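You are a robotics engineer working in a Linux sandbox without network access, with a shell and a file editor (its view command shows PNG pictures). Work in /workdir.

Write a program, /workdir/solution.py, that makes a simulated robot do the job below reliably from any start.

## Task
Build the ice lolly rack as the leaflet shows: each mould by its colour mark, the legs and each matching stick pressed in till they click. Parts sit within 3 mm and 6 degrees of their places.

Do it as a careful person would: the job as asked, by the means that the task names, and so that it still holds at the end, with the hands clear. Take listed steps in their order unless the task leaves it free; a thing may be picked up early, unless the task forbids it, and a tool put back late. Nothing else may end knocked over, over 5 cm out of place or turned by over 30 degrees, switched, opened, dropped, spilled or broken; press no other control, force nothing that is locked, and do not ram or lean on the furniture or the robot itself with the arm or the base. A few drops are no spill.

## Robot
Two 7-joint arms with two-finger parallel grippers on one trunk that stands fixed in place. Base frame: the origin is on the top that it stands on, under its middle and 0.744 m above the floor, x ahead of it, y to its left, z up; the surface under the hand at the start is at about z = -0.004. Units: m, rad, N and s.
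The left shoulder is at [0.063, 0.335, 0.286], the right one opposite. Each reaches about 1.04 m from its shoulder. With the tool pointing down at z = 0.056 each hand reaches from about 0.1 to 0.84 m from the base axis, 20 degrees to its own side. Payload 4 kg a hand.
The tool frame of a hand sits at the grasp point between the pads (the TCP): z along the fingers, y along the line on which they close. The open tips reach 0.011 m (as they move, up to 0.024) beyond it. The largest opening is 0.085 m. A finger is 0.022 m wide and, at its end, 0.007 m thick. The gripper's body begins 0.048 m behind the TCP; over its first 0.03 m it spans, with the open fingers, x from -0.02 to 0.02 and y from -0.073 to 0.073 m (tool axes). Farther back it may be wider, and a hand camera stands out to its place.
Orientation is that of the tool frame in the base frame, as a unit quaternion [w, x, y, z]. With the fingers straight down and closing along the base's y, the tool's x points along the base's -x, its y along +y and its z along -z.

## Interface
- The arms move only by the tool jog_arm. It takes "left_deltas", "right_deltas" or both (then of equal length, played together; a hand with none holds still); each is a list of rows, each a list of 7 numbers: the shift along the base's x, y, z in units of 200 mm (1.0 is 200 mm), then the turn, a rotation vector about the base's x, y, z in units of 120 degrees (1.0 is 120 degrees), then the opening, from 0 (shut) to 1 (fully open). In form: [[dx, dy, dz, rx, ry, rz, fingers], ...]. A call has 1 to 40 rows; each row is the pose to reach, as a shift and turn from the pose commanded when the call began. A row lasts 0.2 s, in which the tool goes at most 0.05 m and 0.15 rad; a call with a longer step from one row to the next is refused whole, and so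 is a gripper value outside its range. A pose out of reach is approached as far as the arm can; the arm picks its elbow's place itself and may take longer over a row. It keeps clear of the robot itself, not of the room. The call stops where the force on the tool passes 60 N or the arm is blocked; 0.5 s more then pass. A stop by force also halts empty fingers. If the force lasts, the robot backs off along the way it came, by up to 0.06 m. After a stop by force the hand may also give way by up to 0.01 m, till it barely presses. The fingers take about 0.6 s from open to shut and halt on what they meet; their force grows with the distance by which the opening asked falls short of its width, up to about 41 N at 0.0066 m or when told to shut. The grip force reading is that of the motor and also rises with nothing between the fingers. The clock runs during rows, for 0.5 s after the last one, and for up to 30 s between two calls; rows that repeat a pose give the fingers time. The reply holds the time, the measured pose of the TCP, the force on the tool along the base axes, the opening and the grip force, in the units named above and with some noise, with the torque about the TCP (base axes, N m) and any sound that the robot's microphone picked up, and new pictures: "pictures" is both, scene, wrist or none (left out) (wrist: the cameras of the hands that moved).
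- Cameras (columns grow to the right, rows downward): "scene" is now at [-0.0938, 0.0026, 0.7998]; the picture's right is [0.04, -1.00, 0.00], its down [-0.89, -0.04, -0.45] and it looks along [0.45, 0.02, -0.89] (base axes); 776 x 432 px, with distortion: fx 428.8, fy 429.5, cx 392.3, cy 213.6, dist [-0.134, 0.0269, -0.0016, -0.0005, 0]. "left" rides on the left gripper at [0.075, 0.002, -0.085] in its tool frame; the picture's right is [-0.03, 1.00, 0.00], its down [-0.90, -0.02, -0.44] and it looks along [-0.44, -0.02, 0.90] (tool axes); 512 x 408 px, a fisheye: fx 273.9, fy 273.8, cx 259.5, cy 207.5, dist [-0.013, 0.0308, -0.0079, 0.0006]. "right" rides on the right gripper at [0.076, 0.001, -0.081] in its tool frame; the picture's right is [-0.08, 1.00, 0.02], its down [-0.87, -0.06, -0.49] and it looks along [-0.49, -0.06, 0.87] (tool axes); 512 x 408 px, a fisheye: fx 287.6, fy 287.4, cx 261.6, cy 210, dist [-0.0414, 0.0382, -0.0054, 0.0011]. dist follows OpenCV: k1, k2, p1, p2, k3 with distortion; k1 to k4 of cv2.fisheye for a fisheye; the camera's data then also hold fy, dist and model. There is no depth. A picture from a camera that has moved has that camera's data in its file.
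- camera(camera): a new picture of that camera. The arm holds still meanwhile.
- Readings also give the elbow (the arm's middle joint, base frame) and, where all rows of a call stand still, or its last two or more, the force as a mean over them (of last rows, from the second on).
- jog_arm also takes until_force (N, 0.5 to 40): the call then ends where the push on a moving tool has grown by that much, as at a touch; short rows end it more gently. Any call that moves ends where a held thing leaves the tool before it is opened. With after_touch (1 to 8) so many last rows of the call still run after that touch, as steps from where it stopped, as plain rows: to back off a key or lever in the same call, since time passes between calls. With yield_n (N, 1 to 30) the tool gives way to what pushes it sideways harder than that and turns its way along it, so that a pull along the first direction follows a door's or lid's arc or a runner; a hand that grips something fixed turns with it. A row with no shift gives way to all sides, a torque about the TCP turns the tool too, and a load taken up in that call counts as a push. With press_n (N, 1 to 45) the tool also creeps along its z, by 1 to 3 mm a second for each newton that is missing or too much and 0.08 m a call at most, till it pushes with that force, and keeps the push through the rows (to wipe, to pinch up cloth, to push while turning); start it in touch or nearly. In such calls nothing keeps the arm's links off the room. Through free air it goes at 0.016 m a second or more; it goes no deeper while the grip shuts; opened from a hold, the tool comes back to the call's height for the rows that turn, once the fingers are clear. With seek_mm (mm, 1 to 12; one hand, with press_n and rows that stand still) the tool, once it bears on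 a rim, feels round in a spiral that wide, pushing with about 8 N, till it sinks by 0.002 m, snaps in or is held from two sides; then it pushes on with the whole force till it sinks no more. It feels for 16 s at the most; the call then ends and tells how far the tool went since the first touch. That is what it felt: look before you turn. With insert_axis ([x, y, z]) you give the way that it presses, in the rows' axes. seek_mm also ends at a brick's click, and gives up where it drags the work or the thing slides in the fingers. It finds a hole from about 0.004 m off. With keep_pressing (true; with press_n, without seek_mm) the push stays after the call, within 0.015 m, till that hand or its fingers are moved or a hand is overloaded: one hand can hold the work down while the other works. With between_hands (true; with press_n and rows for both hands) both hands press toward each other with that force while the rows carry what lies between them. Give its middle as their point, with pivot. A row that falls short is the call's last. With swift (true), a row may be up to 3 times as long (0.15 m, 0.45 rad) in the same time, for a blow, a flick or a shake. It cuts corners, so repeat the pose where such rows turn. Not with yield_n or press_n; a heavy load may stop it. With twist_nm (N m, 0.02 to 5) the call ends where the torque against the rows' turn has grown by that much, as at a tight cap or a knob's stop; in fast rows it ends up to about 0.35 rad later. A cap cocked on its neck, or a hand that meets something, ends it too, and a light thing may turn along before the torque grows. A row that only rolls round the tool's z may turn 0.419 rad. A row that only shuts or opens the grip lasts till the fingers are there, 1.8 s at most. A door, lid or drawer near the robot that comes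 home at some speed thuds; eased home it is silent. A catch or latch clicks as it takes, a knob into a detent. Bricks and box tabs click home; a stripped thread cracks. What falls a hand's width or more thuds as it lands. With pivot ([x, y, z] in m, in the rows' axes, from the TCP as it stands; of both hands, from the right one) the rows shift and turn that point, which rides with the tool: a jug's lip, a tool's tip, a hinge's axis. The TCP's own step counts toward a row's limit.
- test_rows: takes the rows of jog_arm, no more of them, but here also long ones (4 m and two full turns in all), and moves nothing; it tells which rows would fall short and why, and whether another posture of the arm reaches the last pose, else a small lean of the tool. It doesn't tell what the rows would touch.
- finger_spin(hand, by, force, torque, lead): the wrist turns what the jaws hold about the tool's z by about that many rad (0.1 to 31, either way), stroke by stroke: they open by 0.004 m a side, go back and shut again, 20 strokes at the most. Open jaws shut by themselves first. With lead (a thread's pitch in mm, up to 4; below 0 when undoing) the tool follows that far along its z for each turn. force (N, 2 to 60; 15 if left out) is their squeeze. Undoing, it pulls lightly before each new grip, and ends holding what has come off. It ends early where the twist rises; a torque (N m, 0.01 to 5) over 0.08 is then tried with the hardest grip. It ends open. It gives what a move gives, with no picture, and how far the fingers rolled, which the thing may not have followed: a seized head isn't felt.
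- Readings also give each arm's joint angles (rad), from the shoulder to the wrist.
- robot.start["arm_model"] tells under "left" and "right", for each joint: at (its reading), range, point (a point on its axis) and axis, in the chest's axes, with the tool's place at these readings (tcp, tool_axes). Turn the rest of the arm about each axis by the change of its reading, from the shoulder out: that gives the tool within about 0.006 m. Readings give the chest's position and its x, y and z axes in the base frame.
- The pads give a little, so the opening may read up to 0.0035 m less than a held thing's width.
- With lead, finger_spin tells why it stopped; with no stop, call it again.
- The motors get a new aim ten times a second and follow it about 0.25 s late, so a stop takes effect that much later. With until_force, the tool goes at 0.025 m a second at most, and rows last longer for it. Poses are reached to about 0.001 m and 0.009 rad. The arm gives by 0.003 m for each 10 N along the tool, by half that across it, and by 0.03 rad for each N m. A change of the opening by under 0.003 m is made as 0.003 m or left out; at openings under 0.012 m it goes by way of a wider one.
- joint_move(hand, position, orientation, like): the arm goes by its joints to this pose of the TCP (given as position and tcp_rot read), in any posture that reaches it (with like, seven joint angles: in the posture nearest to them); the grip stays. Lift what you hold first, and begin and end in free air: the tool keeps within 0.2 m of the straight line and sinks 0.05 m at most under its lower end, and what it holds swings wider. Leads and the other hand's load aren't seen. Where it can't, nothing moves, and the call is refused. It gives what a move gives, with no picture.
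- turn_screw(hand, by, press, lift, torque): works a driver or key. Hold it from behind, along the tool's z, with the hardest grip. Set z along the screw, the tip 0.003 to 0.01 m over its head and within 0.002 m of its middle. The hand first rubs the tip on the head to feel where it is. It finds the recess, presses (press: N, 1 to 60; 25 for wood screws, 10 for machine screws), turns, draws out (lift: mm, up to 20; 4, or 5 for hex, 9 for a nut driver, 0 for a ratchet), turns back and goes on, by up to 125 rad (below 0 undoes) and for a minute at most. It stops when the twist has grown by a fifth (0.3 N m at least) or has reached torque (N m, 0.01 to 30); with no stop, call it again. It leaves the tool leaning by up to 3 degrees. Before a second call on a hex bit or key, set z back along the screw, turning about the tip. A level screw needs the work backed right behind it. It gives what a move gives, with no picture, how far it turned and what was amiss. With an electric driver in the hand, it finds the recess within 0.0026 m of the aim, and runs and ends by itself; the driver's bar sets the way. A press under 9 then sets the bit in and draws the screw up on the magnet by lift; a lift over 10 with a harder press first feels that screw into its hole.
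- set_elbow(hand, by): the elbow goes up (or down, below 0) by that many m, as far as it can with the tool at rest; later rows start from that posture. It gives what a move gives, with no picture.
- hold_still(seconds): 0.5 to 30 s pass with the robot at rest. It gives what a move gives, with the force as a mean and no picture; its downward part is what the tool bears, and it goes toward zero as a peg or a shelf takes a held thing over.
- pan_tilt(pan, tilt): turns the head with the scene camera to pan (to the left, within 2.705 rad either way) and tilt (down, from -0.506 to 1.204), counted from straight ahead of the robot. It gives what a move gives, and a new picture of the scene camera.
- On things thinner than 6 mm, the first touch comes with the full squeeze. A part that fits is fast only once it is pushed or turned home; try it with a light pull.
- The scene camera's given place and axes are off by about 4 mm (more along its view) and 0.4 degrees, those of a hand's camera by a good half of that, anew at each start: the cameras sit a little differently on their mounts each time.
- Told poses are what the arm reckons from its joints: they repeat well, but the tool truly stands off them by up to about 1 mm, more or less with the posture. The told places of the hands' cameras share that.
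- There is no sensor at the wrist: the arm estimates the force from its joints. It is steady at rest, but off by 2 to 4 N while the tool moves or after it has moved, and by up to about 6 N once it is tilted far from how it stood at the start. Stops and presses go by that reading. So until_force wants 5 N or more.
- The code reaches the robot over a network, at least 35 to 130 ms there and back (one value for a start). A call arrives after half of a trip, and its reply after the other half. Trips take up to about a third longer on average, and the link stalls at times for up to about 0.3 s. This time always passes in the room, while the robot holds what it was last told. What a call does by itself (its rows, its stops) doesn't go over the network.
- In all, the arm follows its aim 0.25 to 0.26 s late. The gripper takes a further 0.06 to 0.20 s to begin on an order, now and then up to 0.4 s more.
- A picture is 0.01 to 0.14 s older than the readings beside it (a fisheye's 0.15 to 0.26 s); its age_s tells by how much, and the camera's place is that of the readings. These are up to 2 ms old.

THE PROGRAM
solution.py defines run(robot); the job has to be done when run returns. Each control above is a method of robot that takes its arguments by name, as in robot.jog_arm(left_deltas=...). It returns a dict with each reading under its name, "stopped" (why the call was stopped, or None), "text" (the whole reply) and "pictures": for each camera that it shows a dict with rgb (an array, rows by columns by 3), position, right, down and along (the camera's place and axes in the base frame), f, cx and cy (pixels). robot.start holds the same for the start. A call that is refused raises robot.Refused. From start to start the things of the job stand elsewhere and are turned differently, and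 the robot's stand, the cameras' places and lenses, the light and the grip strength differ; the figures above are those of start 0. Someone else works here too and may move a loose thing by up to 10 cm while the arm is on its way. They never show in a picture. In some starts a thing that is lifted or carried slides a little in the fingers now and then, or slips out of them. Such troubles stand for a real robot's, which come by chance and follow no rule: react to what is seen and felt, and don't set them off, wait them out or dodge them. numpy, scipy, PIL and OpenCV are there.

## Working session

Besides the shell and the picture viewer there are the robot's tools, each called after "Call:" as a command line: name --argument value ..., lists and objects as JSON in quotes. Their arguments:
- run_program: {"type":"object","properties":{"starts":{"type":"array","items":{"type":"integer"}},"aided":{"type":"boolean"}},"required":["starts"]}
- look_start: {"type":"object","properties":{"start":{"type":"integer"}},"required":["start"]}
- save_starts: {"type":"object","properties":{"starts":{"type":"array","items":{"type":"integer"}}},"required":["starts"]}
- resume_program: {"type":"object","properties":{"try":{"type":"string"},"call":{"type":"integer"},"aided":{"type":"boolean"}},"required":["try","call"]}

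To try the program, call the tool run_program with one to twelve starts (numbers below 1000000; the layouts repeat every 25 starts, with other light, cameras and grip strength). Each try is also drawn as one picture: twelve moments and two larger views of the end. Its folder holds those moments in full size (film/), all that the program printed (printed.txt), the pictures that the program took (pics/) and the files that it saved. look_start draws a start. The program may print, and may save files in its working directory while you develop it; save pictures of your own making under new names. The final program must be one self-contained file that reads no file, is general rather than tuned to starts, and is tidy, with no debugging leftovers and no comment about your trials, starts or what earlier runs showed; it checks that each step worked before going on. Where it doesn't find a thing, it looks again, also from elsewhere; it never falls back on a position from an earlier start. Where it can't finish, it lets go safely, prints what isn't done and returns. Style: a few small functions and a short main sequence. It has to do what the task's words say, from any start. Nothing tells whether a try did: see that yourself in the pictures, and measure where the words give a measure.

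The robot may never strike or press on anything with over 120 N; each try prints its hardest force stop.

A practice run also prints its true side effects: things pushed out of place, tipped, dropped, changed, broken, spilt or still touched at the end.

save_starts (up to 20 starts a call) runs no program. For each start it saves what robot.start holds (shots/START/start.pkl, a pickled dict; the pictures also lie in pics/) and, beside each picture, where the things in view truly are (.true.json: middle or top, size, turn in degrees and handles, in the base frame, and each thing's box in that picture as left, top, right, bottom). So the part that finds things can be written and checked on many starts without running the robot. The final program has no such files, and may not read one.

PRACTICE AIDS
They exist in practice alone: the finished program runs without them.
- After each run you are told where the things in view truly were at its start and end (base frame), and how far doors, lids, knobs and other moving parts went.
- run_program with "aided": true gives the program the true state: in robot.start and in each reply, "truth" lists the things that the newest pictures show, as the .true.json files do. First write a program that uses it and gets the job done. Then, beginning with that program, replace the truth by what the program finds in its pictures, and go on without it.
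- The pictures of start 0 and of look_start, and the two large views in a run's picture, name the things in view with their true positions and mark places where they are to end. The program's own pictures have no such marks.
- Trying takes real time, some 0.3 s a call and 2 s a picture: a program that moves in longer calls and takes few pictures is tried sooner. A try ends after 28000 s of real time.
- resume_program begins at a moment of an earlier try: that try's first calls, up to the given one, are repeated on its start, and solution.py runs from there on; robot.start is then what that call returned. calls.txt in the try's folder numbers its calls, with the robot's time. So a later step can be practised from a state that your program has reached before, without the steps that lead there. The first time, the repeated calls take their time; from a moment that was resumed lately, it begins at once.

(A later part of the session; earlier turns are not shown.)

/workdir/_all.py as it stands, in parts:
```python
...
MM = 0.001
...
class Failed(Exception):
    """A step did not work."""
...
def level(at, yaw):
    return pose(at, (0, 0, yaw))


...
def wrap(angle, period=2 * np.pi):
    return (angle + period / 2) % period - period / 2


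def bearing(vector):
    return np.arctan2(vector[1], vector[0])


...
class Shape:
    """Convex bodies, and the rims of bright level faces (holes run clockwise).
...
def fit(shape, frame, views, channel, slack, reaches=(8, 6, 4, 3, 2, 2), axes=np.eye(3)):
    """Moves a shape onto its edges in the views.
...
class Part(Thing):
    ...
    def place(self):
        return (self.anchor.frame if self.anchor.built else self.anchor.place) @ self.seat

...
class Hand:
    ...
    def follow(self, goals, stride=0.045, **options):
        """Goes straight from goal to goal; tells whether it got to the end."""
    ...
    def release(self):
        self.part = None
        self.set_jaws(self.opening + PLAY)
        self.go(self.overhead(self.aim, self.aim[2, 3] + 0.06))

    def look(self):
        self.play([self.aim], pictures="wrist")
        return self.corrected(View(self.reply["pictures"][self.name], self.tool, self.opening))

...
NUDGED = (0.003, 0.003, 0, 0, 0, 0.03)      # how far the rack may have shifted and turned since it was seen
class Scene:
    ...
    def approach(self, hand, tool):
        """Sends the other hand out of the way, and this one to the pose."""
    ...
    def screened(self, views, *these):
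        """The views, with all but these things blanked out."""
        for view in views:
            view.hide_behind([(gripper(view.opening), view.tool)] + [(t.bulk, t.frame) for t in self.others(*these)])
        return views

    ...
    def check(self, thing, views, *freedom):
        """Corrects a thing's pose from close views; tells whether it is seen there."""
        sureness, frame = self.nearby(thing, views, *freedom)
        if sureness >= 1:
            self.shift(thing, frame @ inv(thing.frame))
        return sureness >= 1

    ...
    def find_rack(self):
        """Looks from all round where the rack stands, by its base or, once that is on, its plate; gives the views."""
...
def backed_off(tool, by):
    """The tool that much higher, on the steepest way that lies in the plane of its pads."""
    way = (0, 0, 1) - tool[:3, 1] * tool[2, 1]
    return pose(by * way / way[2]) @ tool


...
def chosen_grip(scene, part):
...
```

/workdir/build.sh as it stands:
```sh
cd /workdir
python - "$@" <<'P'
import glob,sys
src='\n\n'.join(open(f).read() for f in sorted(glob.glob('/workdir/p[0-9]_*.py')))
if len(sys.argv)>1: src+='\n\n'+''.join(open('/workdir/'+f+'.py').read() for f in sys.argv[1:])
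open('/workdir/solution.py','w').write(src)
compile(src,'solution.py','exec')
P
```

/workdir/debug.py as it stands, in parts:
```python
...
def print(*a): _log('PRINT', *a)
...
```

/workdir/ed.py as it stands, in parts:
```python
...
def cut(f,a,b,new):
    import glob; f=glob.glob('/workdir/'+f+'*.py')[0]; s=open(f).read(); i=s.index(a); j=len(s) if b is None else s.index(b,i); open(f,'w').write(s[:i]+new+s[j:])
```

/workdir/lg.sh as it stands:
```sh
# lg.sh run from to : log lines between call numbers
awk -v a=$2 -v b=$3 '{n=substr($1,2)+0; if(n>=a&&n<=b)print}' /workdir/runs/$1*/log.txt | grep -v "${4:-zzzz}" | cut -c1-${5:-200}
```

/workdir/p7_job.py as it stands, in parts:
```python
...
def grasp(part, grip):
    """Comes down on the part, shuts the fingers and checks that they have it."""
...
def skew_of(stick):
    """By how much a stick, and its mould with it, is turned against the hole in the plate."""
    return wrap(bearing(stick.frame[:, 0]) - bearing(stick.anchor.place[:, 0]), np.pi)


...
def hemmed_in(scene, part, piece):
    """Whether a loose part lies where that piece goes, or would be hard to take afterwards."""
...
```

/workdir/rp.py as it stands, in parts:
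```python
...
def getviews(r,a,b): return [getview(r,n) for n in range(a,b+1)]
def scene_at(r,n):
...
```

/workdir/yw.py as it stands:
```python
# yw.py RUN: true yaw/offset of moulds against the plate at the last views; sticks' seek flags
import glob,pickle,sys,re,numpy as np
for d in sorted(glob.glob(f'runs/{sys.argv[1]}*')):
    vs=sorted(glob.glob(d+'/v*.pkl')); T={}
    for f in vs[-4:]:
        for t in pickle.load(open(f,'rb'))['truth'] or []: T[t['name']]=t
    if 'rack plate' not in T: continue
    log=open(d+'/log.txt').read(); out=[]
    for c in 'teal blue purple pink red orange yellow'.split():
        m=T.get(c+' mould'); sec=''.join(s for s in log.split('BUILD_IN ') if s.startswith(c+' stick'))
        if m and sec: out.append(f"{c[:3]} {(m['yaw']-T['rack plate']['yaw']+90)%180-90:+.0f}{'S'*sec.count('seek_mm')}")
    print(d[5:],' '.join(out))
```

```bash
cd /workdir && sh lg.sh 036_start901 268 278 'view\|recognise' 260; echo; sh lg.sh 036_start901 638 680 'view\|joint_move' 230; echo; sh lg.sh 036_start907 272 342 'view\|joint_move' 230
```

```text
[269 570]    right {'until_force': 8} pos [0.1699, -0.1091, 0.0599] F [-0.5, 0.1, -0.2] open 0.0157 heard None None
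[270 574]    right {'until_force': 6} pos [0.1721, -0.1085, 0.0424] F [-0.4, 0.1, 0.4] open 0.0157 heard None None
[270 574]   feel left 0.6
[271 576]   grasped plate 0.0058 expected 0.0056
[272 578]    right {} pos [0.1721, -0.1087, 0.1119] F [0.1, 0.7, -0.2] open 0.0 heard None the held thing left the tool
[272 578] PRINT the plate slipped out of the fingers; trying again
[273 579]    right {} pos [0.1715, -0.1091, 0.1421] F [0.7, -0.4, -0.5] open 0.0 heard None the held thing left the tool
[273 579]    SHORT right want (172.1,-108.7,300.0 yaw 76.0 tilt 169.0) got (171.5,-109.1,142.1 yaw 76.0 tilt 169.2) [0.923, 0.26, -0.394, 2.244, 0.293, 0.829, -0.195] ["right joints allow a turn about the tool's z of: [3.142, -4.538]", 'stopped in row 1 (right
[273 579] PRINT the right arm did not get where it should; trying again

[638 1303] LINE_UP right
[646 1318]   fit line_up blue stick sup 0.60 seen 32 moved [ 0.   0.3 -1.4] [ 0.2 -0.3 -0. ] err [  19.3 -428.6  173.6] dyaw -8.1 truetilt 106 age 9
[646 1318]   fit line_up blue mould sup 0.83 seen 48 moved [-0.7  0.1  0. ] [-0.  -0.  -0.3] err [-0.4  1.7  2.1] dyaw -0.3 truetilt 0 age 0
[648 1321]    right {'until_force': 8} pos [0.3723, 0.1535, 0.1891] F [0.5, 0.2, -0.8] open 0.0096 heard None None
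[649 1324]    right {'until_force': 6} pos [0.3724, 0.1533, 0.1818] F [-0.5, -0.4, -1.1] open 0.0096 heard None TOUCH
[650 1325]    right {'until_force': 6} pos [0.3724, 0.1533, 0.1818] F [0.6, -0.6, -0.1] open 0.0096 heard None TOUCH
[650 1325]   feel left 47.0
[651 1328]    right {'press_n': 18} pos [0.3734, 0.1541, 0.1673] F [-0.8, -3.5, 17.4] open 0.0096 heard None None
[652 1330]    right {'press_n': 30} pos [0.3746, 0.1558, 0.1495] F [-2.9, -4.6, 30.5] open 0.0096 heard None None
[653 1333]    right {'press_n': 45} pos [0.3759, 0.1567, 0.1449] F [-3.6, -9.8, 43.2] open 0.0096 heard None None
[654 1336]    right {'press_n': 1} pos [0.3731, 0.1546, 0.1469] F [0.4, 0.6, 1.5] open 0.0096 heard None None
[656 1338] PRINT the blue stick did not go home; trying again
[657 1340] BUILD_IN blue stick
[657 1340]   grip blue stick right (372.2,153.4,145.7 yaw 31.7 tilt 179.5) w 9.7 cost 0.09 crowd 0.00 out [0. 0.] 0 seat at [ 0. -0. 11.] 0.0s
[667 1356]   fit inspect blue stick sup 0.49 seen 62 moved [-1.6  0.5  0.7] [0. 0. 2.] err [  54.3 -431.    85.7] dyaw -6.3 truetilt 106 age 11
[667 1356]   grip blue stick right (370.6,153.8,146.4 yaw 33.7 tilt 179.5) w 9.7 cost 0.09 crowd 0.00 out [0. 0.] 0 seat at [ 0. -0. 11.] 0.0s
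[670 1362]    right {'until_force': 8} pos [0.3704, 0.1539, 0.1643] F [0.3, 0.6, -1.3] open 0.0205 heard None None
[671 1366]    right {'until_force': 6} pos [0.371, 0.1535, 0.1464] F [0.2, 0.1, -0.9] open 0.0205 heard None None
[671 1366]   feel left 0.5
[672 1368]   grasped blue stick 0.0096 expected 0.0097
[673 1374]    right {'press_n': 10, 'seek_mm': 5} pos [0.3679, 0.1518, 0.1463] F [0.5, -1.4, -0.8] open 0.0096 heard snap it sank and bears again, or is held from two sides
[674 1377]    right {'press_n': 1} pos [0.368, 0.1518, 0.1462] F [0.1, -1.6, 0.8] open 0.0096 heard None None
[677 1381] BUILD_IN purple stick
[677 1381]   grip purple stick left (522.4,469.0,21.3 yaw -35.2 tilt 167.4) w 51.4 cost 3.12 crowd 0.00 out [ 5. -9.] 0 carry at [  0. -13.   8.] 2.6s

[272 574]   grasped plate 0.0056 expected 0.0056
[274 578] LINE_UP left
[278 586]   fit line_up plate sup 0.88 seen 388 moved [0.5 0.8 0.2] [ 0.2  0.  -0. ] err [ 1.3  1.4 -0. ] dyaw 0.2 truetilt 0 age 0
[278 586]   fit line_up base sup 0.00 seen 0 moved [0. 0. 0.] [0. 0. 0.] 
[280 590]    left {'until_force': 8} pos [0.3532, 0.1093, 0.1325] F [-0.2, -1.5, 0.7] open 0.0056 heard None None
[281 592]    left {'until_force': 6} pos [0.3534, 0.109, 0.1306] F [0.1, -1.7, 1.5] open 0.0056 heard None TOUCH
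[282 594]    left {'until_force': 6} pos [0.3534, 0.1088, 0.1306] F [-0.2, -1.7, 1.5] open 0.0056 heard None TOUCH
[282 594]   feel left 24.2
[283 600]    left {'press_n': 10, 'seek_mm': 5} pos [0.3516, 0.1086, 0.1252] F [1.3, -1.3, 1.6] open 0.0056 heard None it sank and bears again, or is held from two sides
[283 600] PRINT the plate does not go in; trying again
[284 602] BUILD_IN plate
[284 602] FIND_RACK
[305 634]   fit find_rack base sup 0.58 seen 321 moved [-1.  -0.4  0. ] [ 0.   0.  -0.9] 
[305 634] LINE_UP left
[313 651]   fit line_up plate sup 0.88 seen 389 moved [-0.3 -0.  -0.3] [ 0.1  0.  -0. ] err [0.5 0.7 0. ] dyaw 0.1 truetilt 0 age 0
[313 651]   fit line_up base sup 0.00 seen 0 moved [0. 0. 0.] [0. 0. 0.] 
[315 656]    left {'until_force': 8} pos [0.3523, 0.1088, 0.1326] F [0.9, 0.5, -0.1] open 0.0056 heard None None
[316 658]    left {'until_force': 6} pos [0.3527, 0.1088, 0.1307] F [0.6, 1.0, 1.3] open 0.0056 heard None TOUCH
[317 659]    left {'until_force': 6} pos [0.3528, 0.1086, 0.1306] F [1.0, 0.3, 0.4] open 0.0056 heard None TOUCH
[317 659]   feel left 23.8
[318 664]    left {'press_n': 10, 'seek_mm': 5} pos [0.3526, 0.1106, 0.1201] F [0.6, -0.7, 2.2] open 0.0056 heard None it sank and bears again, or is held from two sides
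[322 669]   fit sits_well plate sup 0.95 seen 608 moved [1.1 1.9 1.2] [-0.3 -0.2  0.3] err [ 1.   1.2 -0.4] dyaw 0.6 truetilt 0 age 0
[323 670] BUILD_IN teal mould
[323 670]   grip teal mould right (394.8,-344.3,107.1 yaw 14.2 tilt 179.9) w 24.1 cost 0.14 crowd 0.02 out [0. 0.] 0 seat at [ -0.   0. -13.] 0.1s
[334 688]   fit inspect teal mould sup 0.83 seen 48 moved [ 0.3 -0.4 -1.9] [ 0.  -0.   0.2] err [-0.  -0.6  2.5] dyaw 0.4 truetilt 0 age 0
[334 688]   grip teal mould right (395.1,-344.6,105.2 yaw 14.4 tilt 179.9) w 24.1 cost 0.14 crowd 0.02 out [0. 0.] 0 seat at [  0.  -0. -13.] 0.1s
[337 695]    right {'until_force': 8} pos [0.3953, -0.3446, 0.1231] F [0.3, 1.0, 0.6] open 0.0343 heard None None
[338 700]    right {'until_force': 6} pos [0.395, -0.3445, 0.1051] F [1.0, 1.1, 0.5] open 0.0343 heard None None
[338 700]   feel left 0.2
[339 701]   grasped teal mould 0.0224 expected 0.0241
[341 704] LINE_UP right
```

```bash
cd /workdir && cp p[1-7]_*.py bak/ && python - <<'P'
from ed import sub, cut
cut('p7','def skew_of(stick):','def hemmed_in(','''def skew_of(scene, stick, views):
    """By how much a stick, and its mould with it, is turned against the hole in the plate."""
    mould = stick.anchor
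    top = Shape(1 / MM, [solid.hull.points for solid in stick.bulk.solids[:2] + mould.bulk.solids[:2]])
    match = fit(top, mould.place, scene.screened(views, stick, mould), stick.look.channel,
                (MM, MM, MM / 2, 0, 0, 0.15, 0), (6, 4, 3, 2, 2, 2))
    stick.frame = match.frame if match.support > 0.4 else mould.place
    return wrap(bearing(stick.frame[:, 0]) - bearing(mould.place[:, 0]))


def square_up(scene):
    """Looks over the finished rack, and turns back a mould that has turned in its hole."""
    views = scene.find_rack()
    skew, stick = max(((skew_of(scene, stick, views), stick) for stick in scene.sticks), key=lambda pair: abs(pair[0]))
    if abs(skew) > 0.075:
        grip, back = chosen_grip(scene, stick), level((0, 0, 0), -0.8 * skew)
        scene.approach(grip.hand, backed_off(grip.tool, 0.06))
        grasp(stick, grip)
        grip.hand.follow([stick.frame @ back @ inv(grip.hand.hold)])
        grip.hand.release()
        raise Failed(f"the {stick.anchor.name} had turned in its hole")


''')
P
cat ed.py; grep -n "def hemmed_in" -B3 -A2 p7_job.py; python - <<'P'
import sys; sys.path.insert(0,'/workdir')
from rp import *
for r,n in (('036_start903',114),('036_start906',105),('036_start900',115)):
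    sc=scene_at(r,n); vs=getviews(r,n-2,n); sc.check(sc.plate,vs,NUDGED)
    print([round(np.degrees(skew_of(sc,s,vs)),1) for s in sc.sticks])
P
```

```text
def sub(f,a,b):
    import glob
    f=glob.glob('/workdir/'+f+'*.py')[0]; s=open(f).read()
    assert s.count(a)==1,(f,s.count(a),a); open(f,'w').write(s.replace(a,b))
def cut(f,a,b,new):
    import glob; f=glob.glob('/workdir/'+f+'*.py')[0]; s=open(f).read(); i=s.index(a); j=len(s) if b is None else s.index(b,i); open(f,'w').write(s[:i]+new+s[j:])
285-        raise Failed(f"the {stick.anchor.name} had turned in its hole")
286-
287-
288:def hemmed_in(scene, part, piece):
289-    """Whether a loose part lies where that piece goes, or would be hard to take afterwards."""
290-    gap = part.gap(piece.bulk, piece.place)
[np.float64(-0.6), np.float64(2.2), np.float64(1.7), np.float64(2.8), np.float64(1.4), np.float64(-0.3), np.float64(0.2), np.float64(-0.2)]
[np.float64(-0.8), np.float64(-0.7), np.float64(-0.8), np.float64(2.6), np.float64(-0.7), np.float64(-0.1), np.float64(1.0), np.float64(-1.1)]
[np.float64(-0.7), np.float64(-0.6), np.float64(0.1), np.float64(-0.9), np.float64(0.8), np.float64(2.6), np.float64(2.6), np.float64(0.2)]
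```

```bash
cd /workdir && sh build.sh debug
```

```text
(no output)
```

Call:
run_program --starts '[912,913,914,915,916,917,918,919,920,921,922,923]' --aided true

```text
start 912: the program ran to its end; ended at 1620 s after 799 calls; force stops 0; side effects: none; picture: runs/037_start912/film.png
truly, at the start (base frame, m): rack plate middle [0.146, -0.166, 0.024], turned 13.0 degrees; red mould middle [0.352, -0.225, 0.05], turned 100.0 degrees; orange mould middle [0.43, -0.211, 0.05], turned -89.0 degrees; yellow mould middle [0.363, -0.285, 0.05], turned -70.0 degrees; green mould middle [0.331, -0.106, 0.05], turned 100.0 degrees; teal mould middle [0.341, -0.166, 0.05], turned -80.0 degrees; blue mould middle [0.441, -0.271, 0.05], turned 100.0 degrees; purple mould middle [0.419, -0.152, 0.05], turned 100.0 degrees; pink mould middle [0.455, 0.012, 0.045], turned 81.0 degrees; rack leg middle [0.231, 0.499, 0.05], turned -176.0 degrees; rack leg middle [0.231, 0.414, 0.05], turned 83.0 degrees; red stick middle [0.344, 0.41, 0.06], turned 94.0 degrees; orange stick middle [0.362, 0.301, 0.061], turned -177.0 degrees; yellow stick middle [0.43, 0.56, 0.06], turned -83.0 degrees; green stick middle [0.352, 0.47, 0.06], turned -97.0 degrees; teal stick middle [0.422, 0.401, 0.06], turned 77.0 degrees
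truly, at the end (base frame, m): rack plate middle [0.311, 0.12, 0.103], turned -89.0 degrees; red mould middle [0.273, 0.199, 0.064], turned 91.0 degrees; orange mould middle [0.275, 0.147, 0.064], turned -89.0 degrees; yellow mould middle [0.276, 0.094, 0.064], turned -89.0 degrees; green mould middle [0.277, 0.041, 0.064], turned 91.0 degrees; teal mould middle [0.346, 0.2, 0.064], turned -89.0 degrees; blue mould middle [0.348, 0.148, 0.064], turned 91.0 degrees; purple mould middle [0.349, 0.095, 0.064], turned 91.0 degrees; pink mould middle [0.349, 0.043, 0.064], turned 92.0 degrees; rack leg middle [0.308, 0.235, 0.051], turned 91.0 degrees; rack leg middle [0.313, 0.004, 0.051], turned 91.0 degrees; red stick middle [0.274, 0.199, 0.104], turned 91.0 degrees; orange stick middle [0.276, 0.147, 0.105], turned -88.0 degrees; yellow stick middle [0.277, 0.094, 0.104], turned -89.0 degrees; green stick middle [0.277, 0.041, 0.104], turned -89.0 degrees; teal stick middle [0.347, 0.2, 0.104], turned 91.0 degrees

start 913: the program ran to its end; ended at 2236 s after 1054 calls; force stops 0; side effects: none; picture: runs/037_start913/film.png
truly, at the start (base frame, m): rack plate middle [0.05, -0.576, 0.03], turned 149.0 degrees; red mould middle [0.304, -0.648, 0.056], turned -107.0 degrees; orange mould middle [0.227, -0.632, 0.056], turned 78.0 degrees; yellow mould middle [0.402, -0.669, 0.05], turned -7.0 degrees; green mould middle [0.303, -0.402, 0.05], turned -93.0 degrees; teal mould middle [0.317, -0.589, 0.056], turned -102.0 degrees; blue mould middle [0.215, -0.691, 0.056], turned 78.0 degrees; purple mould middle [0.24, -0.573, 0.056], turned 78.0 degrees; pink mould middle [0.385, -0.389, 0.05], turned 117.0 degrees; rack leg middle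 [0.187, 0.155, 0.055], turned 17.0 degrees; rack leg middle [0.188, 0.084, 0.055], turned 96.0 degrees; red stick middle [0.304, 0.071, 0.066], turned 89.0 degrees; orange stick middle [0.4, -0.035, 0.067], turned 154.0 degrees; yellow stick middle [0.423, 0.214, 0.027], turned -158.0 degrees; green stick middle [0.306, 0.132, 0.066], turned -111.0 degrees; teal stick middle [0.457, 0.106, 0.015], turned 3.0 degrees
truly, at the end (base frame, m): rack plate middle [0.252, -0.237, 0.108], turned -96.0 degrees; red mould middle [0.223, -0.155, 0.069], turned -96.0 degrees; orange mould middle [0.219, -0.208, 0.069], turned 86.0 degrees; yellow mould middle [0.213, -0.26, 0.069], turned 84.0 degrees; green mould middle [0.209, -0.312, 0.069], turned -95.0 degrees; teal mould middle [0.296, -0.162, 0.069], turned -96.0 degrees; blue mould middle [0.29, -0.214, 0.069], turned 84.0 degrees; purple mould middle [0.285, -0.267, 0.069], turned 84.0 degrees; pink mould middle [0.28, -0.319, 0.069], turned 84.0 degrees; rack leg middle [0.263, -0.122, 0.056], turned 84.0 degrees; rack leg middle [0.24, -0.352, 0.056], turned -96.0 degrees; red stick middle [0.223, -0.155, 0.109], turned 84.0 degrees; orange stick middle [0.219, -0.208, 0.11], turned -94.0 degrees; yellow stick middle [0.213, -0.26, 0.11], turned 85.0 degrees; green stick middle [0.209, -0.312, 0.109], turned -95.0 degrees; teal stick middle [0.296, -0.162, 0.109], turned 84.0 degrees

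start 914: the program ran to its end; ended at 2430 s after 1149 calls; force stops 0; side effects: none; picture: runs/037_start914/film.png
truly, at the start (base frame, m): rack plate middle [0.199, -0.077, 0.024], turned 93.0 degrees; red mould middle [0.428, -0.252, 0.052], turned 82.0 degrees; orange mould middle [0.31, -0.127, 0.052], turned -172.0 degrees; yellow mould middle [0.357, -0.18, 0.052], turned -98.0 degrees; green mould middle [0.437, -0.191, 0.052], turned 82.0 degrees; teal mould middle [0.419, -0.313, 0.052], turned -100.0 degrees; blue mould middle [0.349, -0.241, 0.052], turned -98.0 degrees; purple mould middle [0.34, -0.302, 0.052], turned 72.0 degrees; pink mould middle [0.453, -0.03, 0.047], turned -63.0 degrees; rack leg middle [0.332, 0.487, 0.052], turned 157.0 degrees; rack leg middle [0.318, 0.395, 0.052], turned 146.0 degrees; red stick middle [0.436, 0.461, 0.063], turned -94.0 degrees; orange stick middle [0.502, 0.101, 0.015], turned 87.0 degrees; yellow stick middle [0.558, 0.589, 0.018], turned 31.0 degrees; green stick middle [0.43, 0.4, 0.063], turned -89.0 degrees; teal stick middle [0.546, 0.382, 0.021], turned -10.0 degrees
truly, at the end (base frame, m): rack plate middle [0.321, 0.098, 0.106], turned -84.0 degrees; red mould middle [0.275, 0.174, 0.066], turned 97.0 degrees; orange mould middle [0.281, 0.12, 0.066], turned 96.0 degrees; yellow mould middle [0.288, 0.068, 0.066], turned -85.0 degrees; green mould middle [0.293, 0.015, 0.066], turned 96.0 degrees; teal mould middle [0.349, 0.183, 0.066], turned -83.0 degrees; blue mould middle [0.355, 0.129, 0.066], turned -83.0 degrees; purple mould middle [0.361, 0.077, 0.066], turned 96.0 degrees; pink mould middle [0.366, 0.023, 0.066], turned -85.0 degrees; rack leg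 middle [0.307, 0.215, 0.053], turned 96.0 degrees; rack leg middle [0.333, -0.019, 0.053], turned 96.0 degrees; red stick middle [0.276, 0.174, 0.108], turned -83.0 degrees; orange stick middle [0.281, 0.12, 0.107], turned 96.0 degrees; yellow stick middle [0.288, 0.068, 0.107], turned 96.0 degrees; green stick middle [0.294, 0.015, 0.109], turned -83.0 degrees; teal stick middle [0.349, 0.183, 0.108], turned 97.0 degrees

start 915: the program ran to its end; ended at 2028 s after 989 calls; force stops 0; side effects: none; picture: runs/037_start915/film.png
truly, at the start (base frame, m): rack plate middle [0.227, -0.137, 0.024], turned -155.0 degrees; red mould middle [0.556, -0.222, 0.046], turned 67.0 degrees; orange mould middle [0.421, -0.289, 0.051], turned 94.0 degrees; yellow mould middle [0.552, -0.357, 0.046], turned 168.0 degrees; green mould middle [0.413, -0.176, 0.051], turned -73.0 degrees; teal mould middle [0.494, -0.284, 0.051], turned -87.0 degrees; blue mould middle [0.349, -0.357, 0.051], turned 10.0 degrees; purple mould middle [0.417, -0.232, 0.051], turned 98.0 degrees; pink mould middle [0.487, -0.105, 0.046], turned 156.0 degrees; rack leg middle [0.255, 0.365, 0.05], turned 179.0 degrees; rack leg middle [0.271, 0.303, 0.05], turned 94.0 degrees; red stick middle [0.444, 0.381, 0.06], turned 94.0 degrees; orange stick middle [0.455, 0.176, 0.017], turned -141.0 degrees; yellow stick middle [0.495, 0.443, 0.017], turned -1.0 degrees; green stick middle [0.375, 0.32, 0.06], turned -105.0 degrees; teal stick middle [0.448, 0.324, 0.06], turned -74.0 degrees
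truly, at the end (base frame, m): rack plate middle [0.344, 0.041, 0.1], turned -87.0 degrees; red mould middle [0.307, 0.113, 0.063], turned 93.0 degrees; orange mould middle [0.308, 0.062, 0.063], turned 93.0 degrees; yellow mould middle [0.312, 0.013, 0.063], turned 93.0 degrees; green mould middle [0.316, -0.036, 0.063], turned -87.0 degrees; teal mould middle [0.374, 0.116, 0.063], turned -86.0 degrees; blue mould middle [0.377, 0.066, 0.063], turned 93.0 degrees; purple mould middle [0.38, 0.018, 0.063], turned 93.0 degrees; pink mould middle [0.382, -0.031, 0.063], turned 94.0 degrees; rack leg middle [0.35, -0.066, 0.051], turned 93.0 degrees; rack leg middle [0.337, 0.149, 0.051], turned 93.0 degrees; red stick middle [0.307, 0.113, 0.102], turned 93.0 degrees; orange stick middle [0.309, 0.062, 0.101], turned 94.0 degrees; yellow stick middle [0.313, 0.013, 0.101], turned 94.0 degrees; green stick middle [0.316, -0.036, 0.101], turned -86.0 degrees; teal stick middle [0.374, 0.116, 0.101], turned -86.0 degrees

start 916: the program ran to its end; ended at 2290 s after 1087 calls; force stops 0; side effects: none; picture: runs/037_start916/film.png
truly, at the start (base frame, m): rack plate middle [0.157, -0.078, 0.015], turned -87.0 degrees; red mould middle [0.435, -0.135, 0.045], turned -85.0 degrees; orange mould middle [0.365, -0.078, 0.045], turned -92.0 degrees; yellow mould middle [0.393, -0.331, 0.04], turned -21.0 degrees; green mould middle [0.437, -0.08, 0.045], turned 83.0 degrees; teal mould middle [0.36, -0.244, 0.045], turned -79.0 degrees; blue mould middle [0.486, -0.208, 0.04], turned -170.0 degrees; purple mould middle [0.363, -0.133, 0.045], turned 81.0 degrees; pink mould middle [0.361, -0.188, 0.045], turned 88.0 degrees; rack leg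 middle [0.32, 0.488, 0.044], turned -43.0 degrees; rack leg middle [0.29, 0.389, 0.044], turned 132.0 degrees; red stick middle [0.415, 0.466, 0.054], turned -102.0 degrees; orange stick middle [0.483, 0.289, 0.011], turned -141.0 degrees; yellow stick middle [0.49, 0.589, 0.012], turned 168.0 degrees; green stick middle [0.411, 0.41, 0.054], turned 71.0 degrees; teal stick middle [0.483, 0.406, 0.054], turned -92.0 degrees
truly, at the end (base frame, m): rack plate middle [0.351, 0.128, 0.093], turned -81.0 degrees; red mould middle [0.308, 0.193, 0.057], turned -81.0 degrees; orange mould middle [0.314, 0.146, 0.057], turned -81.0 degrees; yellow mould middle [0.322, 0.099, 0.057], turned -81.0 degrees; green mould middle [0.33, 0.052, 0.057], turned 99.0 degrees; teal mould middle [0.373, 0.205, 0.057], turned -81.0 degrees; blue mould middle [0.38, 0.157, 0.057], turned 99.0 degrees; purple mould middle [0.388, 0.11, 0.057], turned 99.0 degrees; pink mould middle [0.396, 0.062, 0.057], turned 100.0 degrees; rack leg middle [0.334, 0.231, 0.045], turned -80.0 degrees; rack leg middle [0.368, 0.023, 0.045], turned 99.0 degrees; red stick middle [0.308, 0.193, 0.094], turned -81.0 degrees; orange stick middle [0.314, 0.146, 0.094], turned 100.0 degrees; yellow stick middle [0.322, 0.099, 0.094], turned 100.0 degrees; green stick middle [0.331, 0.052, 0.095], turned 100.0 degrees; teal stick middle [0.373, 0.205, 0.094], turned -81.0 degrees

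start 917: the program ran to its end; ended at 1932 s after 950 calls; force stops 0; side effects: none; picture: runs/037_start917/film.png
truly, at the start (base frame, m): rack plate middle [0.181, -0.089, 0.024], turned 94.0 degrees; red mould middle [0.469, -0.225, 0.055], turned 87.0 degrees; orange mould middle [0.387, -0.282, 0.055], turned 74.0 degrees; yellow mould middle [0.521, -0.401, 0.05], turned -162.0 degrees; green mould middle [0.466, -0.286, 0.055], turned -93.0 degrees; teal mould middle [0.383, -0.409, 0.05], turned -74.0 degrees; blue mould middle [0.393, -0.16, 0.055], turned -93.0 degrees; purple mould middle [0.39, -0.221, 0.055], turned 87.0 degrees; pink mould middle [0.472, -0.164, 0.055], turned 85.0 degrees; rack leg middle [0.307, 0.406, 0.054], turned 85.0 degrees; rack leg middle [0.295, 0.339, 0.054], turned 84.0 degrees; red stick middle [0.409, 0.337, 0.065], turned 100.0 degrees; orange stick middle [0.49, 0.179, 0.03], turned 61.0 degrees; yellow stick middle [0.494, 0.388, 0.065], turned 78.0 degrees; green stick middle [0.488, 0.328, 0.065], turned -99.0 degrees; teal stick middle [0.416, 0.397, 0.065], turned 84.0 degrees
truly, at the end (base frame, m): rack plate middle [0.347, 0.056, 0.108], turned -93.0 degrees; red mould middle [0.315, 0.136, 0.068], turned 87.0 degrees; orange mould middle [0.312, 0.084, 0.068], turned 86.0 degrees; yellow mould middle [0.307, 0.03, 0.068], turned -93.0 degrees; green mould middle [0.306, -0.021, 0.068], turned -93.0 degrees; teal mould middle [0.389, 0.133, 0.068], turned -94.0 degrees; blue mould middle [0.386, 0.08, 0.068], turned -94.0 degrees; purple mould middle [0.383, 0.026, 0.068], turned 87.0 degrees; pink mould middle [0.38, -0.026, 0.068], turned 86.0 degrees; rack leg middle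 [0.353, 0.172, 0.056], turned 87.0 degrees; rack leg middle [0.34, -0.06, 0.056], turned 87.0 degrees; red stick middle [0.316, 0.136, 0.109], turned 87.0 degrees; orange stick middle [0.312, 0.084, 0.109], turned 86.0 degrees; yellow stick middle [0.308, 0.03, 0.111], turned 87.0 degrees; green stick middle [0.307, -0.021, 0.11], turned -93.0 degrees; teal stick middle [0.389, 0.133, 0.109], turned 86.0 degrees

start 918: the program ran to its end; ended at 1950 s after 938 calls; force stops 0; side effects: none; picture: runs/037_start918/film.png
truly, at the start (base frame, m): rack plate middle [0.207, -0.169, 0.021], turned 177.0 degrees; red mould middle [0.385, -0.146, 0.048], turned -74.0 degrees; orange mould middle [0.432, -0.31, 0.048], turned 106.0 degrees; yellow mould middle [0.497, -0.405, 0.044], turned 2.0 degrees; green mould middle [0.416, -0.255, 0.048], turned 106.0 degrees; teal mould middle [0.471, -0.18, 0.048], turned 95.0 degrees; blue mould middle [0.487, -0.235, 0.048], turned 106.0 degrees; purple mould middle [0.4, -0.201, 0.048], turned 106.0 degrees; pink mould middle [0.456, -0.126, 0.048], turned 94.0 degrees; rack leg middle [0.222, 0.385, 0.048], turned 23.0 degrees; rack leg middle [0.228, 0.294, 0.048], turned -34.0 degrees; red stick middle [0.34, 0.321, 0.058], turned 115.0 degrees; orange stick middle [0.421, 0.203, 0.014], turned -137.0 degrees; yellow stick middle [0.471, 0.506, 0.014], turned 48.0 degrees; green stick middle [0.333, 0.378, 0.058], turned -79.0 degrees; teal stick middle [0.413, 0.33, 0.058], turned 104.0 degrees
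truly, at the end (base frame, m): rack plate middle [0.339, 0.031, 0.098], turned -69.0 degrees; red mould middle [0.281, 0.088, 0.061], turned -69.0 degrees; orange mould middle [0.298, 0.041, 0.061], turned 111.0 degrees; yellow mould middle [0.315, -0.005, 0.061], turned 111.0 degrees; green mould middle [0.335, -0.051, 0.061], turned 111.0 degrees; teal mould middle [0.344, 0.112, 0.061], turned 111.0 degrees; blue mould middle [0.361, 0.066, 0.061], turned 111.0 degrees; purple mould middle [0.379, 0.02, 0.061], turned 111.0 degrees; pink mould middle [0.398, -0.025, 0.061], turned 110.0 degrees; rack leg middle [0.299, 0.131, 0.049], turned 112.0 degrees; rack leg middle [0.377, -0.07, 0.049], turned -69.0 degrees; red stick middle [0.282, 0.088, 0.099], turned 111.0 degrees; orange stick middle [0.298, 0.041, 0.099], turned 111.0 degrees; yellow stick middle [0.316, -0.005, 0.099], turned 112.0 degrees; green stick middle [0.335, -0.051, 0.099], turned -69.0 degrees; teal stick middle [0.345, 0.112, 0.099], turned 111.0 degrees

start 919: the program ran to its end; ended at 1864 s after 914 calls; force stops 0; side effects: none; picture: runs/037_start919/film.png
truly, at the start (base frame, m): rack plate middle [0.201, -0.083, 0.022], turned 58.0 degrees; red mould middle [0.402, -0.086, 0.051], turned 77.0 degrees; orange mould middle [0.397, -0.214, 0.051], turned 88.0 degrees; yellow mould middle [0.481, -0.217, 0.051], turned 78.0 degrees; green mould middle [0.478, -0.281, 0.051], turned 88.0 degrees; teal mould middle [0.395, -0.278, 0.051], turned 88.0 degrees; blue mould middle [0.483, -0.153, 0.051], turned -92.0 degrees; purple mould middle [0.4, -0.15, 0.051], turned 88.0 degrees; pink mould middle [0.503, 0.026, 0.045], turned 8.0 degrees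; rack leg middle [0.305, 0.504, 0.05], turned 84.0 degrees; rack leg middle [0.303, 0.41, 0.05], turned 13.0 degrees; red stick middle [0.428, 0.472, 0.061], turned 102.0 degrees; orange stick middle [0.509, 0.405, 0.061], turned -92.0 degrees; yellow stick middle [0.578, 0.556, 0.012], turned 4.0 degrees; green stick middle [0.426, 0.408, 0.061], turned -111.0 degrees; teal stick middle [0.501, 0.297, 0.061], turned 93.0 degrees
truly, at the end (base frame, m): rack plate middle [0.363, 0.136, 0.107], turned -2.0 degrees; red mould middle [0.279, 0.1, 0.065], turned 178.0 degrees; orange mould middle [0.333, 0.098, 0.065], turned 178.0 degrees; yellow mould middle [0.389, 0.095, 0.065], turned 178.0 degrees; green mould middle [0.445, 0.093, 0.065], turned 179.0 degrees; teal mould middle [0.28, 0.178, 0.065], turned 178.0 degrees; blue mould middle [0.337, 0.175, 0.065], turned -2.0 degrees; purple mould middle [0.393, 0.173, 0.065], turned 179.0 degrees; pink mould middle [0.447, 0.17, 0.065], turned -2.0 degrees; rack leg middle [0.24, 0.141, 0.052], turned -2.0 degrees; rack leg middle [0.484, 0.132, 0.052], turned 178.0 degrees; red stick middle [0.279, 0.1, 0.108], turned -2.0 degrees; orange stick middle [0.333, 0.097, 0.108], turned 178.0 degrees; yellow stick middle [0.389, 0.096, 0.108], turned 178.0 degrees; green stick middle [0.445, 0.093, 0.108], turned 178.0 degrees; teal stick middle [0.28, 0.177, 0.108], turned -3.0 degrees

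start 920: the program ran to its end; ended at 2060 s after 1002 calls; force stops 0; side effects: none; picture: runs/037_start920/film.png
truly, at the start (base frame, m): rack plate middle [0.086, -0.549, 0.028], turned 90.0 degrees; red mould middle [0.404, -0.542, 0.047], turned -117.0 degrees; orange mould middle [0.264, -0.54, 0.052], turned -91.0 degrees; yellow mould middle [0.331, -0.723, 0.047], turned 56.0 degrees; green mould middle [0.324, -0.418, 0.047], turned 87.0 degrees; teal mould middle [0.262, -0.655, 0.052], turned 89.0 degrees; blue mould middle [0.338, -0.598, 0.052], turned 94.0 degrees; purple mould middle [0.263, -0.597, 0.052], turned -91.0 degrees; pink mould middle [0.34, -0.484, 0.052], turned 77.0 degrees; rack leg middle [0.19, 0.099, 0.051], turned 86.0 degrees; rack leg middle [0.196, -0.011, 0.051], turned -15.0 degrees; red stick middle [0.299, 0.0, 0.061], turned 97.0 degrees; orange stick middle [0.305, 0.056, 0.061], turned -88.0 degrees; yellow stick middle [0.45, 0.194, 0.017], turned -86.0 degrees; green stick middle [0.367, -0.065, 0.061], turned -96.0 degrees; teal stick middle [0.449, 0.008, 0.013], turned -2.0 degrees
truly, at the end (base frame, m): rack plate middle [0.238, -0.251, 0.102], turned -96.0 degrees; red mould middle [0.211, -0.173, 0.064], turned -95.0 degrees; orange mould middle [0.206, -0.222, 0.064], turned -96.0 degrees; yellow mould middle [0.201, -0.272, 0.064], turned 84.0 degrees; green mould middle [0.197, -0.322, 0.064], turned 84.0 degrees; teal mould middle [0.279, -0.18, 0.064], turned 84.0 degrees; blue mould middle [0.274, -0.23, 0.064], turned 84.0 degrees; purple mould middle [0.27, -0.279, 0.064], turned -96.0 degrees; pink mould middle [0.265, -0.329, 0.064], turned 84.0 degrees; rack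 leg middle [0.249, -0.143, 0.052], turned 84.0 degrees; rack leg middle [0.226, -0.361, 0.052], turned -96.0 degrees; red stick middle [0.211, -0.173, 0.103], turned 84.0 degrees; orange stick middle [0.207, -0.222, 0.103], turned -96.0 degrees; yellow stick middle [0.202, -0.272, 0.103], turned 84.0 degrees; green stick middle [0.197, -0.322, 0.103], turned -96.0 degrees; teal stick middle [0.28, -0.18, 0.103], turned 83.0 degrees

start 921: the program ran to its end; ended at 1657 s after 824 calls; force stops 0; side effects: none; picture: runs/037_start921/film.png
truly, at the start (base frame, m): rack plate middle [0.25, -0.487, 0.023], turned 2.0 degrees; red mould middle [0.441, -0.465, 0.048], turned 100.0 degrees; orange mould middle [0.451, -0.524, 0.048], turned 100.0 degrees; yellow mould middle [0.538, -0.57, 0.048], turned 100.0 degrees; green mould middle [0.431, -0.406, 0.048], turned -67.0 degrees; teal mould middle [0.461, -0.583, 0.048], turned 100.0 degrees; blue mould middle [0.528, -0.511, 0.048], turned 112.0 degrees; purple mould middle [0.518, -0.451, 0.048], turned 100.0 degrees; pink mould middle [0.509, -0.274, 0.043], turned 133.0 degrees; rack leg middle [0.261, 0.144, 0.048], turned 152.0 degrees; rack leg middle [0.282, 0.062, 0.048], turned 101.0 degrees; red stick middle [0.386, 0.097, 0.058], turned -97.0 degrees; orange stick middle [0.47, 0.046, 0.058], turned 96.0 degrees; yellow stick middle [0.463, 0.106, 0.058], turned -101.0 degrees; green stick middle [0.38, 0.157, 0.058], turned -75.0 degrees; teal stick middle [0.451, 0.225, 0.058], turned -65.0 degrees
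truly, at the end (base frame, m): rack plate middle [0.39, -0.184, 0.101], turned -93.0 degrees; red mould middle [0.359, -0.105, 0.062], turned 87.0 degrees; orange mould middle [0.357, -0.156, 0.062], turned 87.0 degrees; yellow mould middle [0.354, -0.208, 0.062], turned 87.0 degrees; green mould middle [0.349, -0.26, 0.062], turned -93.0 degrees; teal mould middle [0.431, -0.108, 0.062], turned 87.0 degrees; blue mould middle [0.428, -0.16, 0.062], turned 87.0 degrees; purple mould middle [0.424, -0.212, 0.062], turned 87.0 degrees; pink mould middle [0.421, -0.265, 0.062], turned 87.0 degrees; rack leg middle [0.396, -0.07, 0.049], turned -93.0 degrees; rack leg middle [0.384, -0.298, 0.049], turned 87.0 degrees; red stick middle [0.36, -0.105, 0.102], turned -94.0 degrees; orange stick middle [0.357, -0.156, 0.102], turned 87.0 degrees; yellow stick middle [0.354, -0.208, 0.102], turned -93.0 degrees; green stick middle [0.35, -0.26, 0.102], turned -93.0 degrees; teal stick middle [0.432, -0.108, 0.102], turned -93.0 degrees

start 922: the program ran to its end; ended at 2046 s after 994 calls; force stops 0; side effects: none; picture: runs/037_start922/film.png
truly, at the start (base frame, m): rack plate middle [0.139, -0.161, 0.028], turned -10.0 degrees; red mould middle [0.499, -0.158, 0.049], turned -173.0 degrees; orange mould middle [0.345, -0.107, 0.054], turned 100.0 degrees; yellow mould middle [0.504, -0.315, 0.049], turned -2.0 degrees; green mould middle [0.347, -0.17, 0.054], turned 102.0 degrees; teal mould middle [0.349, -0.233, 0.054], turned -97.0 degrees; blue mould middle [0.431, -0.231, 0.054], turned 92.0 degrees; purple mould middle [0.35, -0.296, 0.054], turned 92.0 degrees; pink mould middle [0.436, -0.033, 0.049], turned -82.0 degrees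; rack leg middle [0.204, 0.467, 0.054], turned -166.0 degrees; rack leg middle [0.219, 0.377, 0.054], turned 92.0 degrees; red stick middle [0.419, 0.393, 0.065], turned -102.0 degrees; orange stick middle [0.334, 0.454, 0.065], turned -79.0 degrees; yellow stick middle [0.369, 0.601, 0.016], turned 169.0 degrees; green stick middle [0.336, 0.391, 0.065], turned -88.0 degrees; teal stick middle [0.421, 0.33, 0.065], turned -79.0 degrees
truly, at the end (base frame, m): rack plate middle [0.293, 0.117, 0.11], turned -88.0 degrees; red mould middle [0.253, 0.198, 0.068], turned 92.0 degrees; orange mould middle [0.253, 0.144, 0.068], turned 92.0 degrees; yellow mould middle [0.255, 0.088, 0.068], turned -89.0 degrees; green mould middle [0.258, 0.033, 0.068], turned 92.0 degrees; teal mould middle [0.329, 0.201, 0.068], turned -89.0 degrees; blue mould middle [0.33, 0.145, 0.068], turned 91.0 degrees; purple mould middle [0.332, 0.091, 0.068], turned 92.0 degrees; pink mould middle [0.334, 0.035, 0.068], turned -88.0 degrees; rack leg middle [0.289, 0.237, 0.055], turned 92.0 degrees; rack leg middle [0.295, -0.004, 0.055], turned 92.0 degrees; red stick middle [0.254, 0.198, 0.111], turned -88.0 degrees; orange stick middle [0.253, 0.144, 0.111], turned -88.0 degrees; yellow stick middle [0.256, 0.088, 0.111], turned 91.0 degrees; green stick middle [0.258, 0.033, 0.111], turned -88.0 degrees; teal stick middle [0.33, 0.2, 0.111], turned -89.0 degrees

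start 923: the program ran to its end; ended at 1738 s after 878 calls; force stops 0; side effects: none; picture: runs/037_start923/film.png
truly, at the start (base frame, m): rack plate middle [0.235, -0.467, 0.022], turned -100.0 degrees; red mould middle [0.375, -0.419, 0.049], turned 99.0 degrees; orange mould middle [0.453, -0.359, 0.049], turned -91.0 degrees; yellow mould middle [0.519, -0.447, 0.044], turned 109.0 degrees; green mould middle [0.375, -0.359, 0.049], turned -90.0 degrees; teal mould middle [0.375, -0.479, 0.049], turned 90.0 degrees; blue mould middle [0.453, -0.419, 0.049], turned 90.0 degrees; purple mould middle [0.375, -0.299, 0.049], turned -90.0 degrees; pink mould middle [0.464, -0.212, 0.044], turned 120.0 degrees; rack leg middle [0.232, 0.261, 0.048], turned -29.0 degrees; rack leg middle [0.25, 0.184, 0.048], turned 174.0 degrees; red stick middle [0.358, 0.209, 0.059], turned 92.0 degrees; orange stick middle [0.438, 0.153, 0.059], turned 93.0 degrees; yellow stick middle [0.431, 0.332, 0.059], turned 111.0 degrees; green stick middle [0.433, 0.272, 0.059], turned 106.0 degrees; teal stick middle [0.436, 0.212, 0.059], turned 83.0 degrees
truly, at the end (base frame, m): rack plate middle [0.319, -0.067, 0.101], turned -88.0 degrees; red mould middle [0.28, 0.01, 0.062], turned 92.0 degrees; orange mould middle [0.282, -0.042, 0.062], turned -88.0 degrees; yellow mould middle [0.284, -0.094, 0.062], turned 92.0 degrees; green mould middle [0.287, -0.146, 0.062], turned -88.0 degrees; teal mould middle [0.352, 0.013, 0.062], turned 92.0 degrees; blue mould middle [0.353, -0.039, 0.062], turned 92.0 degrees; purple mould middle [0.356, -0.091, 0.062], turned -87.0 degrees; pink mould middle [0.359, -0.143, 0.062], turned 92.0 degrees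; rack leg middle [0.313, 0.046, 0.049], turned -88.0 degrees; rack leg middle [0.323, -0.183, 0.049], turned -87.0 degrees; red stick middle [0.281, 0.01, 0.102], turned 92.0 degrees; orange stick middle [0.283, -0.042, 0.102], turned 93.0 degrees; yellow stick middle [0.285, -0.094, 0.103], turned 92.0 degrees; green stick middle [0.287, -0.146, 0.102], turned 93.0 degrees; teal stick middle [0.352, 0.013, 0.102], turned 92.0 degrees
```

```bash
cd /workdir; grep -c snap runs/037_*/log.txt | tr '\n' ' '; python ev.py 037; python yw.py 037; grep -c SHORT runs/037_*/log.txt | tr '\n' ' '
```

```text
runs/037_start912/log.txt:11 runs/037_start913/log.txt:10 runs/037_start914/log.txt:10 runs/037_start915/log.txt:10 runs/037_start916/log.txt:10 runs/037_start917/log.txt:10 runs/037_start918/log.txt:10 runs/037_start919/log.txt:10 runs/037_start920/log.txt:10 runs/037_start921/log.txt:10 runs/037_start922/log.txt:10 runs/037_start923/log.txt:10 037_start912 137:l6s=6 SNAP 175:l14c=14 LAY 220:l6s=6 .. 595:l10s=10 SNAP 623:l14p=14 HO 644:r10s=11 .. 767:l10s=10 SNAP RACK
037_start913 132:r26s=26 LAY 135:slip 170:r6s=6 .. 473:r26s=26 503:r24c=24 LAY 551:l23p=23 HO 571:r26s=26 607:l56c=56 LAY 653:l14p=14 HO 673:r10s=11 SNAP 712:l14p=14 HO 732:r10s=11 SNAP 768:l10s=10 SNAP 798:l8c=3 LAY 842:l14p=14 HO 862:r10s=11 .. 928:l10s=11 SNAP 958:l14p=14 HO 977:r10s=12 SNAP 1019:r10s=10 SNAP RACK
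037_start914 136:l6s=6 SNAP 175:l6s=6 SNAP RACK 228:l6s=6 239:noin RACK 297:r26s=26 .. 501:r26s=26 533:l22c=24 LAY 576:l14p=14 HO 597:r10s=10 SNAP 638:l14c=14 LAY 678:l14p=14 HO 701:r10s=10 SNAP 740:l10s=11 SNAP 771:l8c=3 LAY 814:l14p=14 HO 836:r10s=11 SNAP 873:l10s=11 SNAP 901:l14p=14 HO 921:r10s=10 SNAP 961:l14p=14 HO 983:turned LAY 1024:l3p=4 HO 1045:r10s=11 .. 1122:r10s=11 1125:turned RACK
037_start915 136:l5s=6 SNAP 173:l52c=52 LAY 218:l13p=13 LAY 262:l5s=6 .. 584:l9s=10 SNAP 614:l13p=13 HO 634:r9s=10 SNAP 673:l9s=10 SNAP 703:l13p=13 HO 724:r9s=10 SNAP 762:l9s=10 SNAP 792:l13p=13 HO 813:r9s=10 SNAP 854:l52c=52 LAY 894:l13p=13 HO 915:r9s=10 SNAP 952:l9s=10 SNAP RACK
037_start916 137:l5s=6 SNAP 173:l53c=51 LAY 216:l5s=6 .. 525:l9s=10 SNAP 555:l20c=22 557:slip 592:l52c=51 LAY 633:l13p=13 HO 654:r9s=10 SNAP 695:l13p=13 HO 716:r9s=10 SNAP 755:l13p=13 HO 777:r9s=10 SNAP 814:l9s=10 SNAP 843:l7c=8 LAY 886:l13p=13 HO 908:r9s=10 SNAP 950:l13c=13 LAY 989:l13p=13 HO 1012:r9s=10 SNAP 1052:l9s=10 SNAP RACK
037_start917 139:l6s=6 SNAP 176:l6s=6 SNAP 211:l14p=14 LAY RACK 272:l6s=6 .. 539:l10s=10 SNAP 568:l22c=24 LAY 608:l14p=14 HO 628:r10s=11 SNAP 667:l10s=10 SNAP 698:l14p=14 HO 720:r10s=11 SNAP 756:l10s=10 SNAP 784:l14p=4 LAY 826:l3p=4 HO 847:r10s=11 .. 916:l10s=10 SNAP RACK
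037_start918 139:l5s=6 SNAP 178:l5s=6 .. 490:l9s=10 SNAP 520:l13c=13 LAY 564:l13p=13 HO 585:r9s=10 SNAP 627:l13p=13 HO 648:r9s=10 .. 713:l9s=10 SNAP 742:l68c=69 LAY 784:l13p=13 HO 804:r9s=10 SNAP 844:l13p=13 HO 864:r9s=10 SNAP 902:l9s=10 SNAP RACK
037_start919 135:r27s=28 LAY 184:l6s=6 .. 567:l11s=11 SNAP 597:l15p=15 HO 617:r11s=11 SNAP 655:l15p=15 HO 676:r11s=11 .. 750:l11s=11 SNAP 782:l59c=59 LAY 823:l15p=15 HO 844:r11s=11 SNAP 882:l11s=11 SNAP RACK
037_start920 135:r5s=6 SNAP 177:l55c=54 LAY 221:l5s=6 .. 393:r25s=24 400:slip 431:r25s=24 .. 550:r25s=25 580:l13p=13 HO 600:r10s=10 SNAP 637:l54c=53 LAY 679:l13p=13 HO 700:r10s=10 SNAP 738:l13p=13 HO 758:r10s=10 SNAP 796:l13p=13 HO 816:r10s=10 .. 881:l10s=10 SNAP 910:l13p=13 HO 929:r10s=10 SNAP 968:r10s=10 SNAP RACK
037_start921 134:l6s=6 SNAP 174:l6s=6 SNAP 210:l14p=14 LAY RACK 272:r6s=6 .. 560:l10s=10 SNAP 589:l14p=14 HO 608:r10s=10 SNAP 645:l14p=14 HO 666:r10s=10 .. 789:l10s=10 SNAP RACK
037_start922 137:l6s=6 SNAP 182:r59c=59 LAY 228:l6s=6 .. 545:l11s=11 SNAP 574:l15p=14 HO 595:r11s=11 SNAP 638:l60c=59 LAY 679:l14p=15 HO 700:r11s=11 SNAP 737:l15p=14 HO 758:r11s=11 .. 826:l11s=11 SNAP 856:l56c=57 LAY 899:l15p=14 HO 920:r11s=11 SNAP 960:l11s=11 SNAP RACK
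037_start923 137:l6s=6 SNAP 173:l57c=57 LAY 217:l6s=6 .. 533:l10s=10 SNAP 562:l22c=24 LAY 604:l14p=14 HO 624:r10s=10 SNAP 663:l10s=10 SNAP 693:l14p=14 HO 714:r10s=11 .. 841:l10s=10 SNAP RACK
037_start912 tea +0 blu +0 pur +0S pin +1 red +0 ora +0 yel +0
037_start913 tea +0 blu +0 pur +0 pin +0 red +0 ora +2 yel +0S
037_start914 tea +1 blu +1 pur +0 pin -1 red +1 ora +0 yel -1
037_start915 tea +1 blu +0 pur +0 pin +1 red +0S ora +0 yel +0
037_start916 tea +0 blu +0 pur +0 pin +1 red +0 ora +0 yel +0
037_start917 tea -1 blu -1 pur +0S pin -1 red +0 ora -1 yel +0S
037_start918 tea +0 blu +0 pur +0 pin -1 red +0 ora +0 yel +0
037_start919 tea +0 blu +0 pur +1S pin +0 red +0 ora +0 yel +0
037_start920 tea +0 blu +0 pur +0 pin +0 red +1 ora +0 yel +0
037_start921 tea +0 blu +0 pur +0 pin +0 red +0 ora +0 yel +0
037_start922 tea -1 blu -1 pur +0 pin +0 red +0 ora +0S yel -1
037_start923 tea +0 blu +0 pur +1 pin +0 red +0 ora +0 yel +0
runs/037_start912/log.txt:0 runs/037_start913/log.txt:2 runs/037_start914/log.txt:2 runs/037_start915/log.txt:1 runs/037_start916/log.txt:1 runs/037_start917/log.txt:0 runs/037_start918/log.txt:0 runs/037_start919/log.txt:0 runs/037_start920/log.txt:1 runs/037_start921/log.txt:1 runs/037_start922/log.txt:0 runs/037_start923/log.txt:0 
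```

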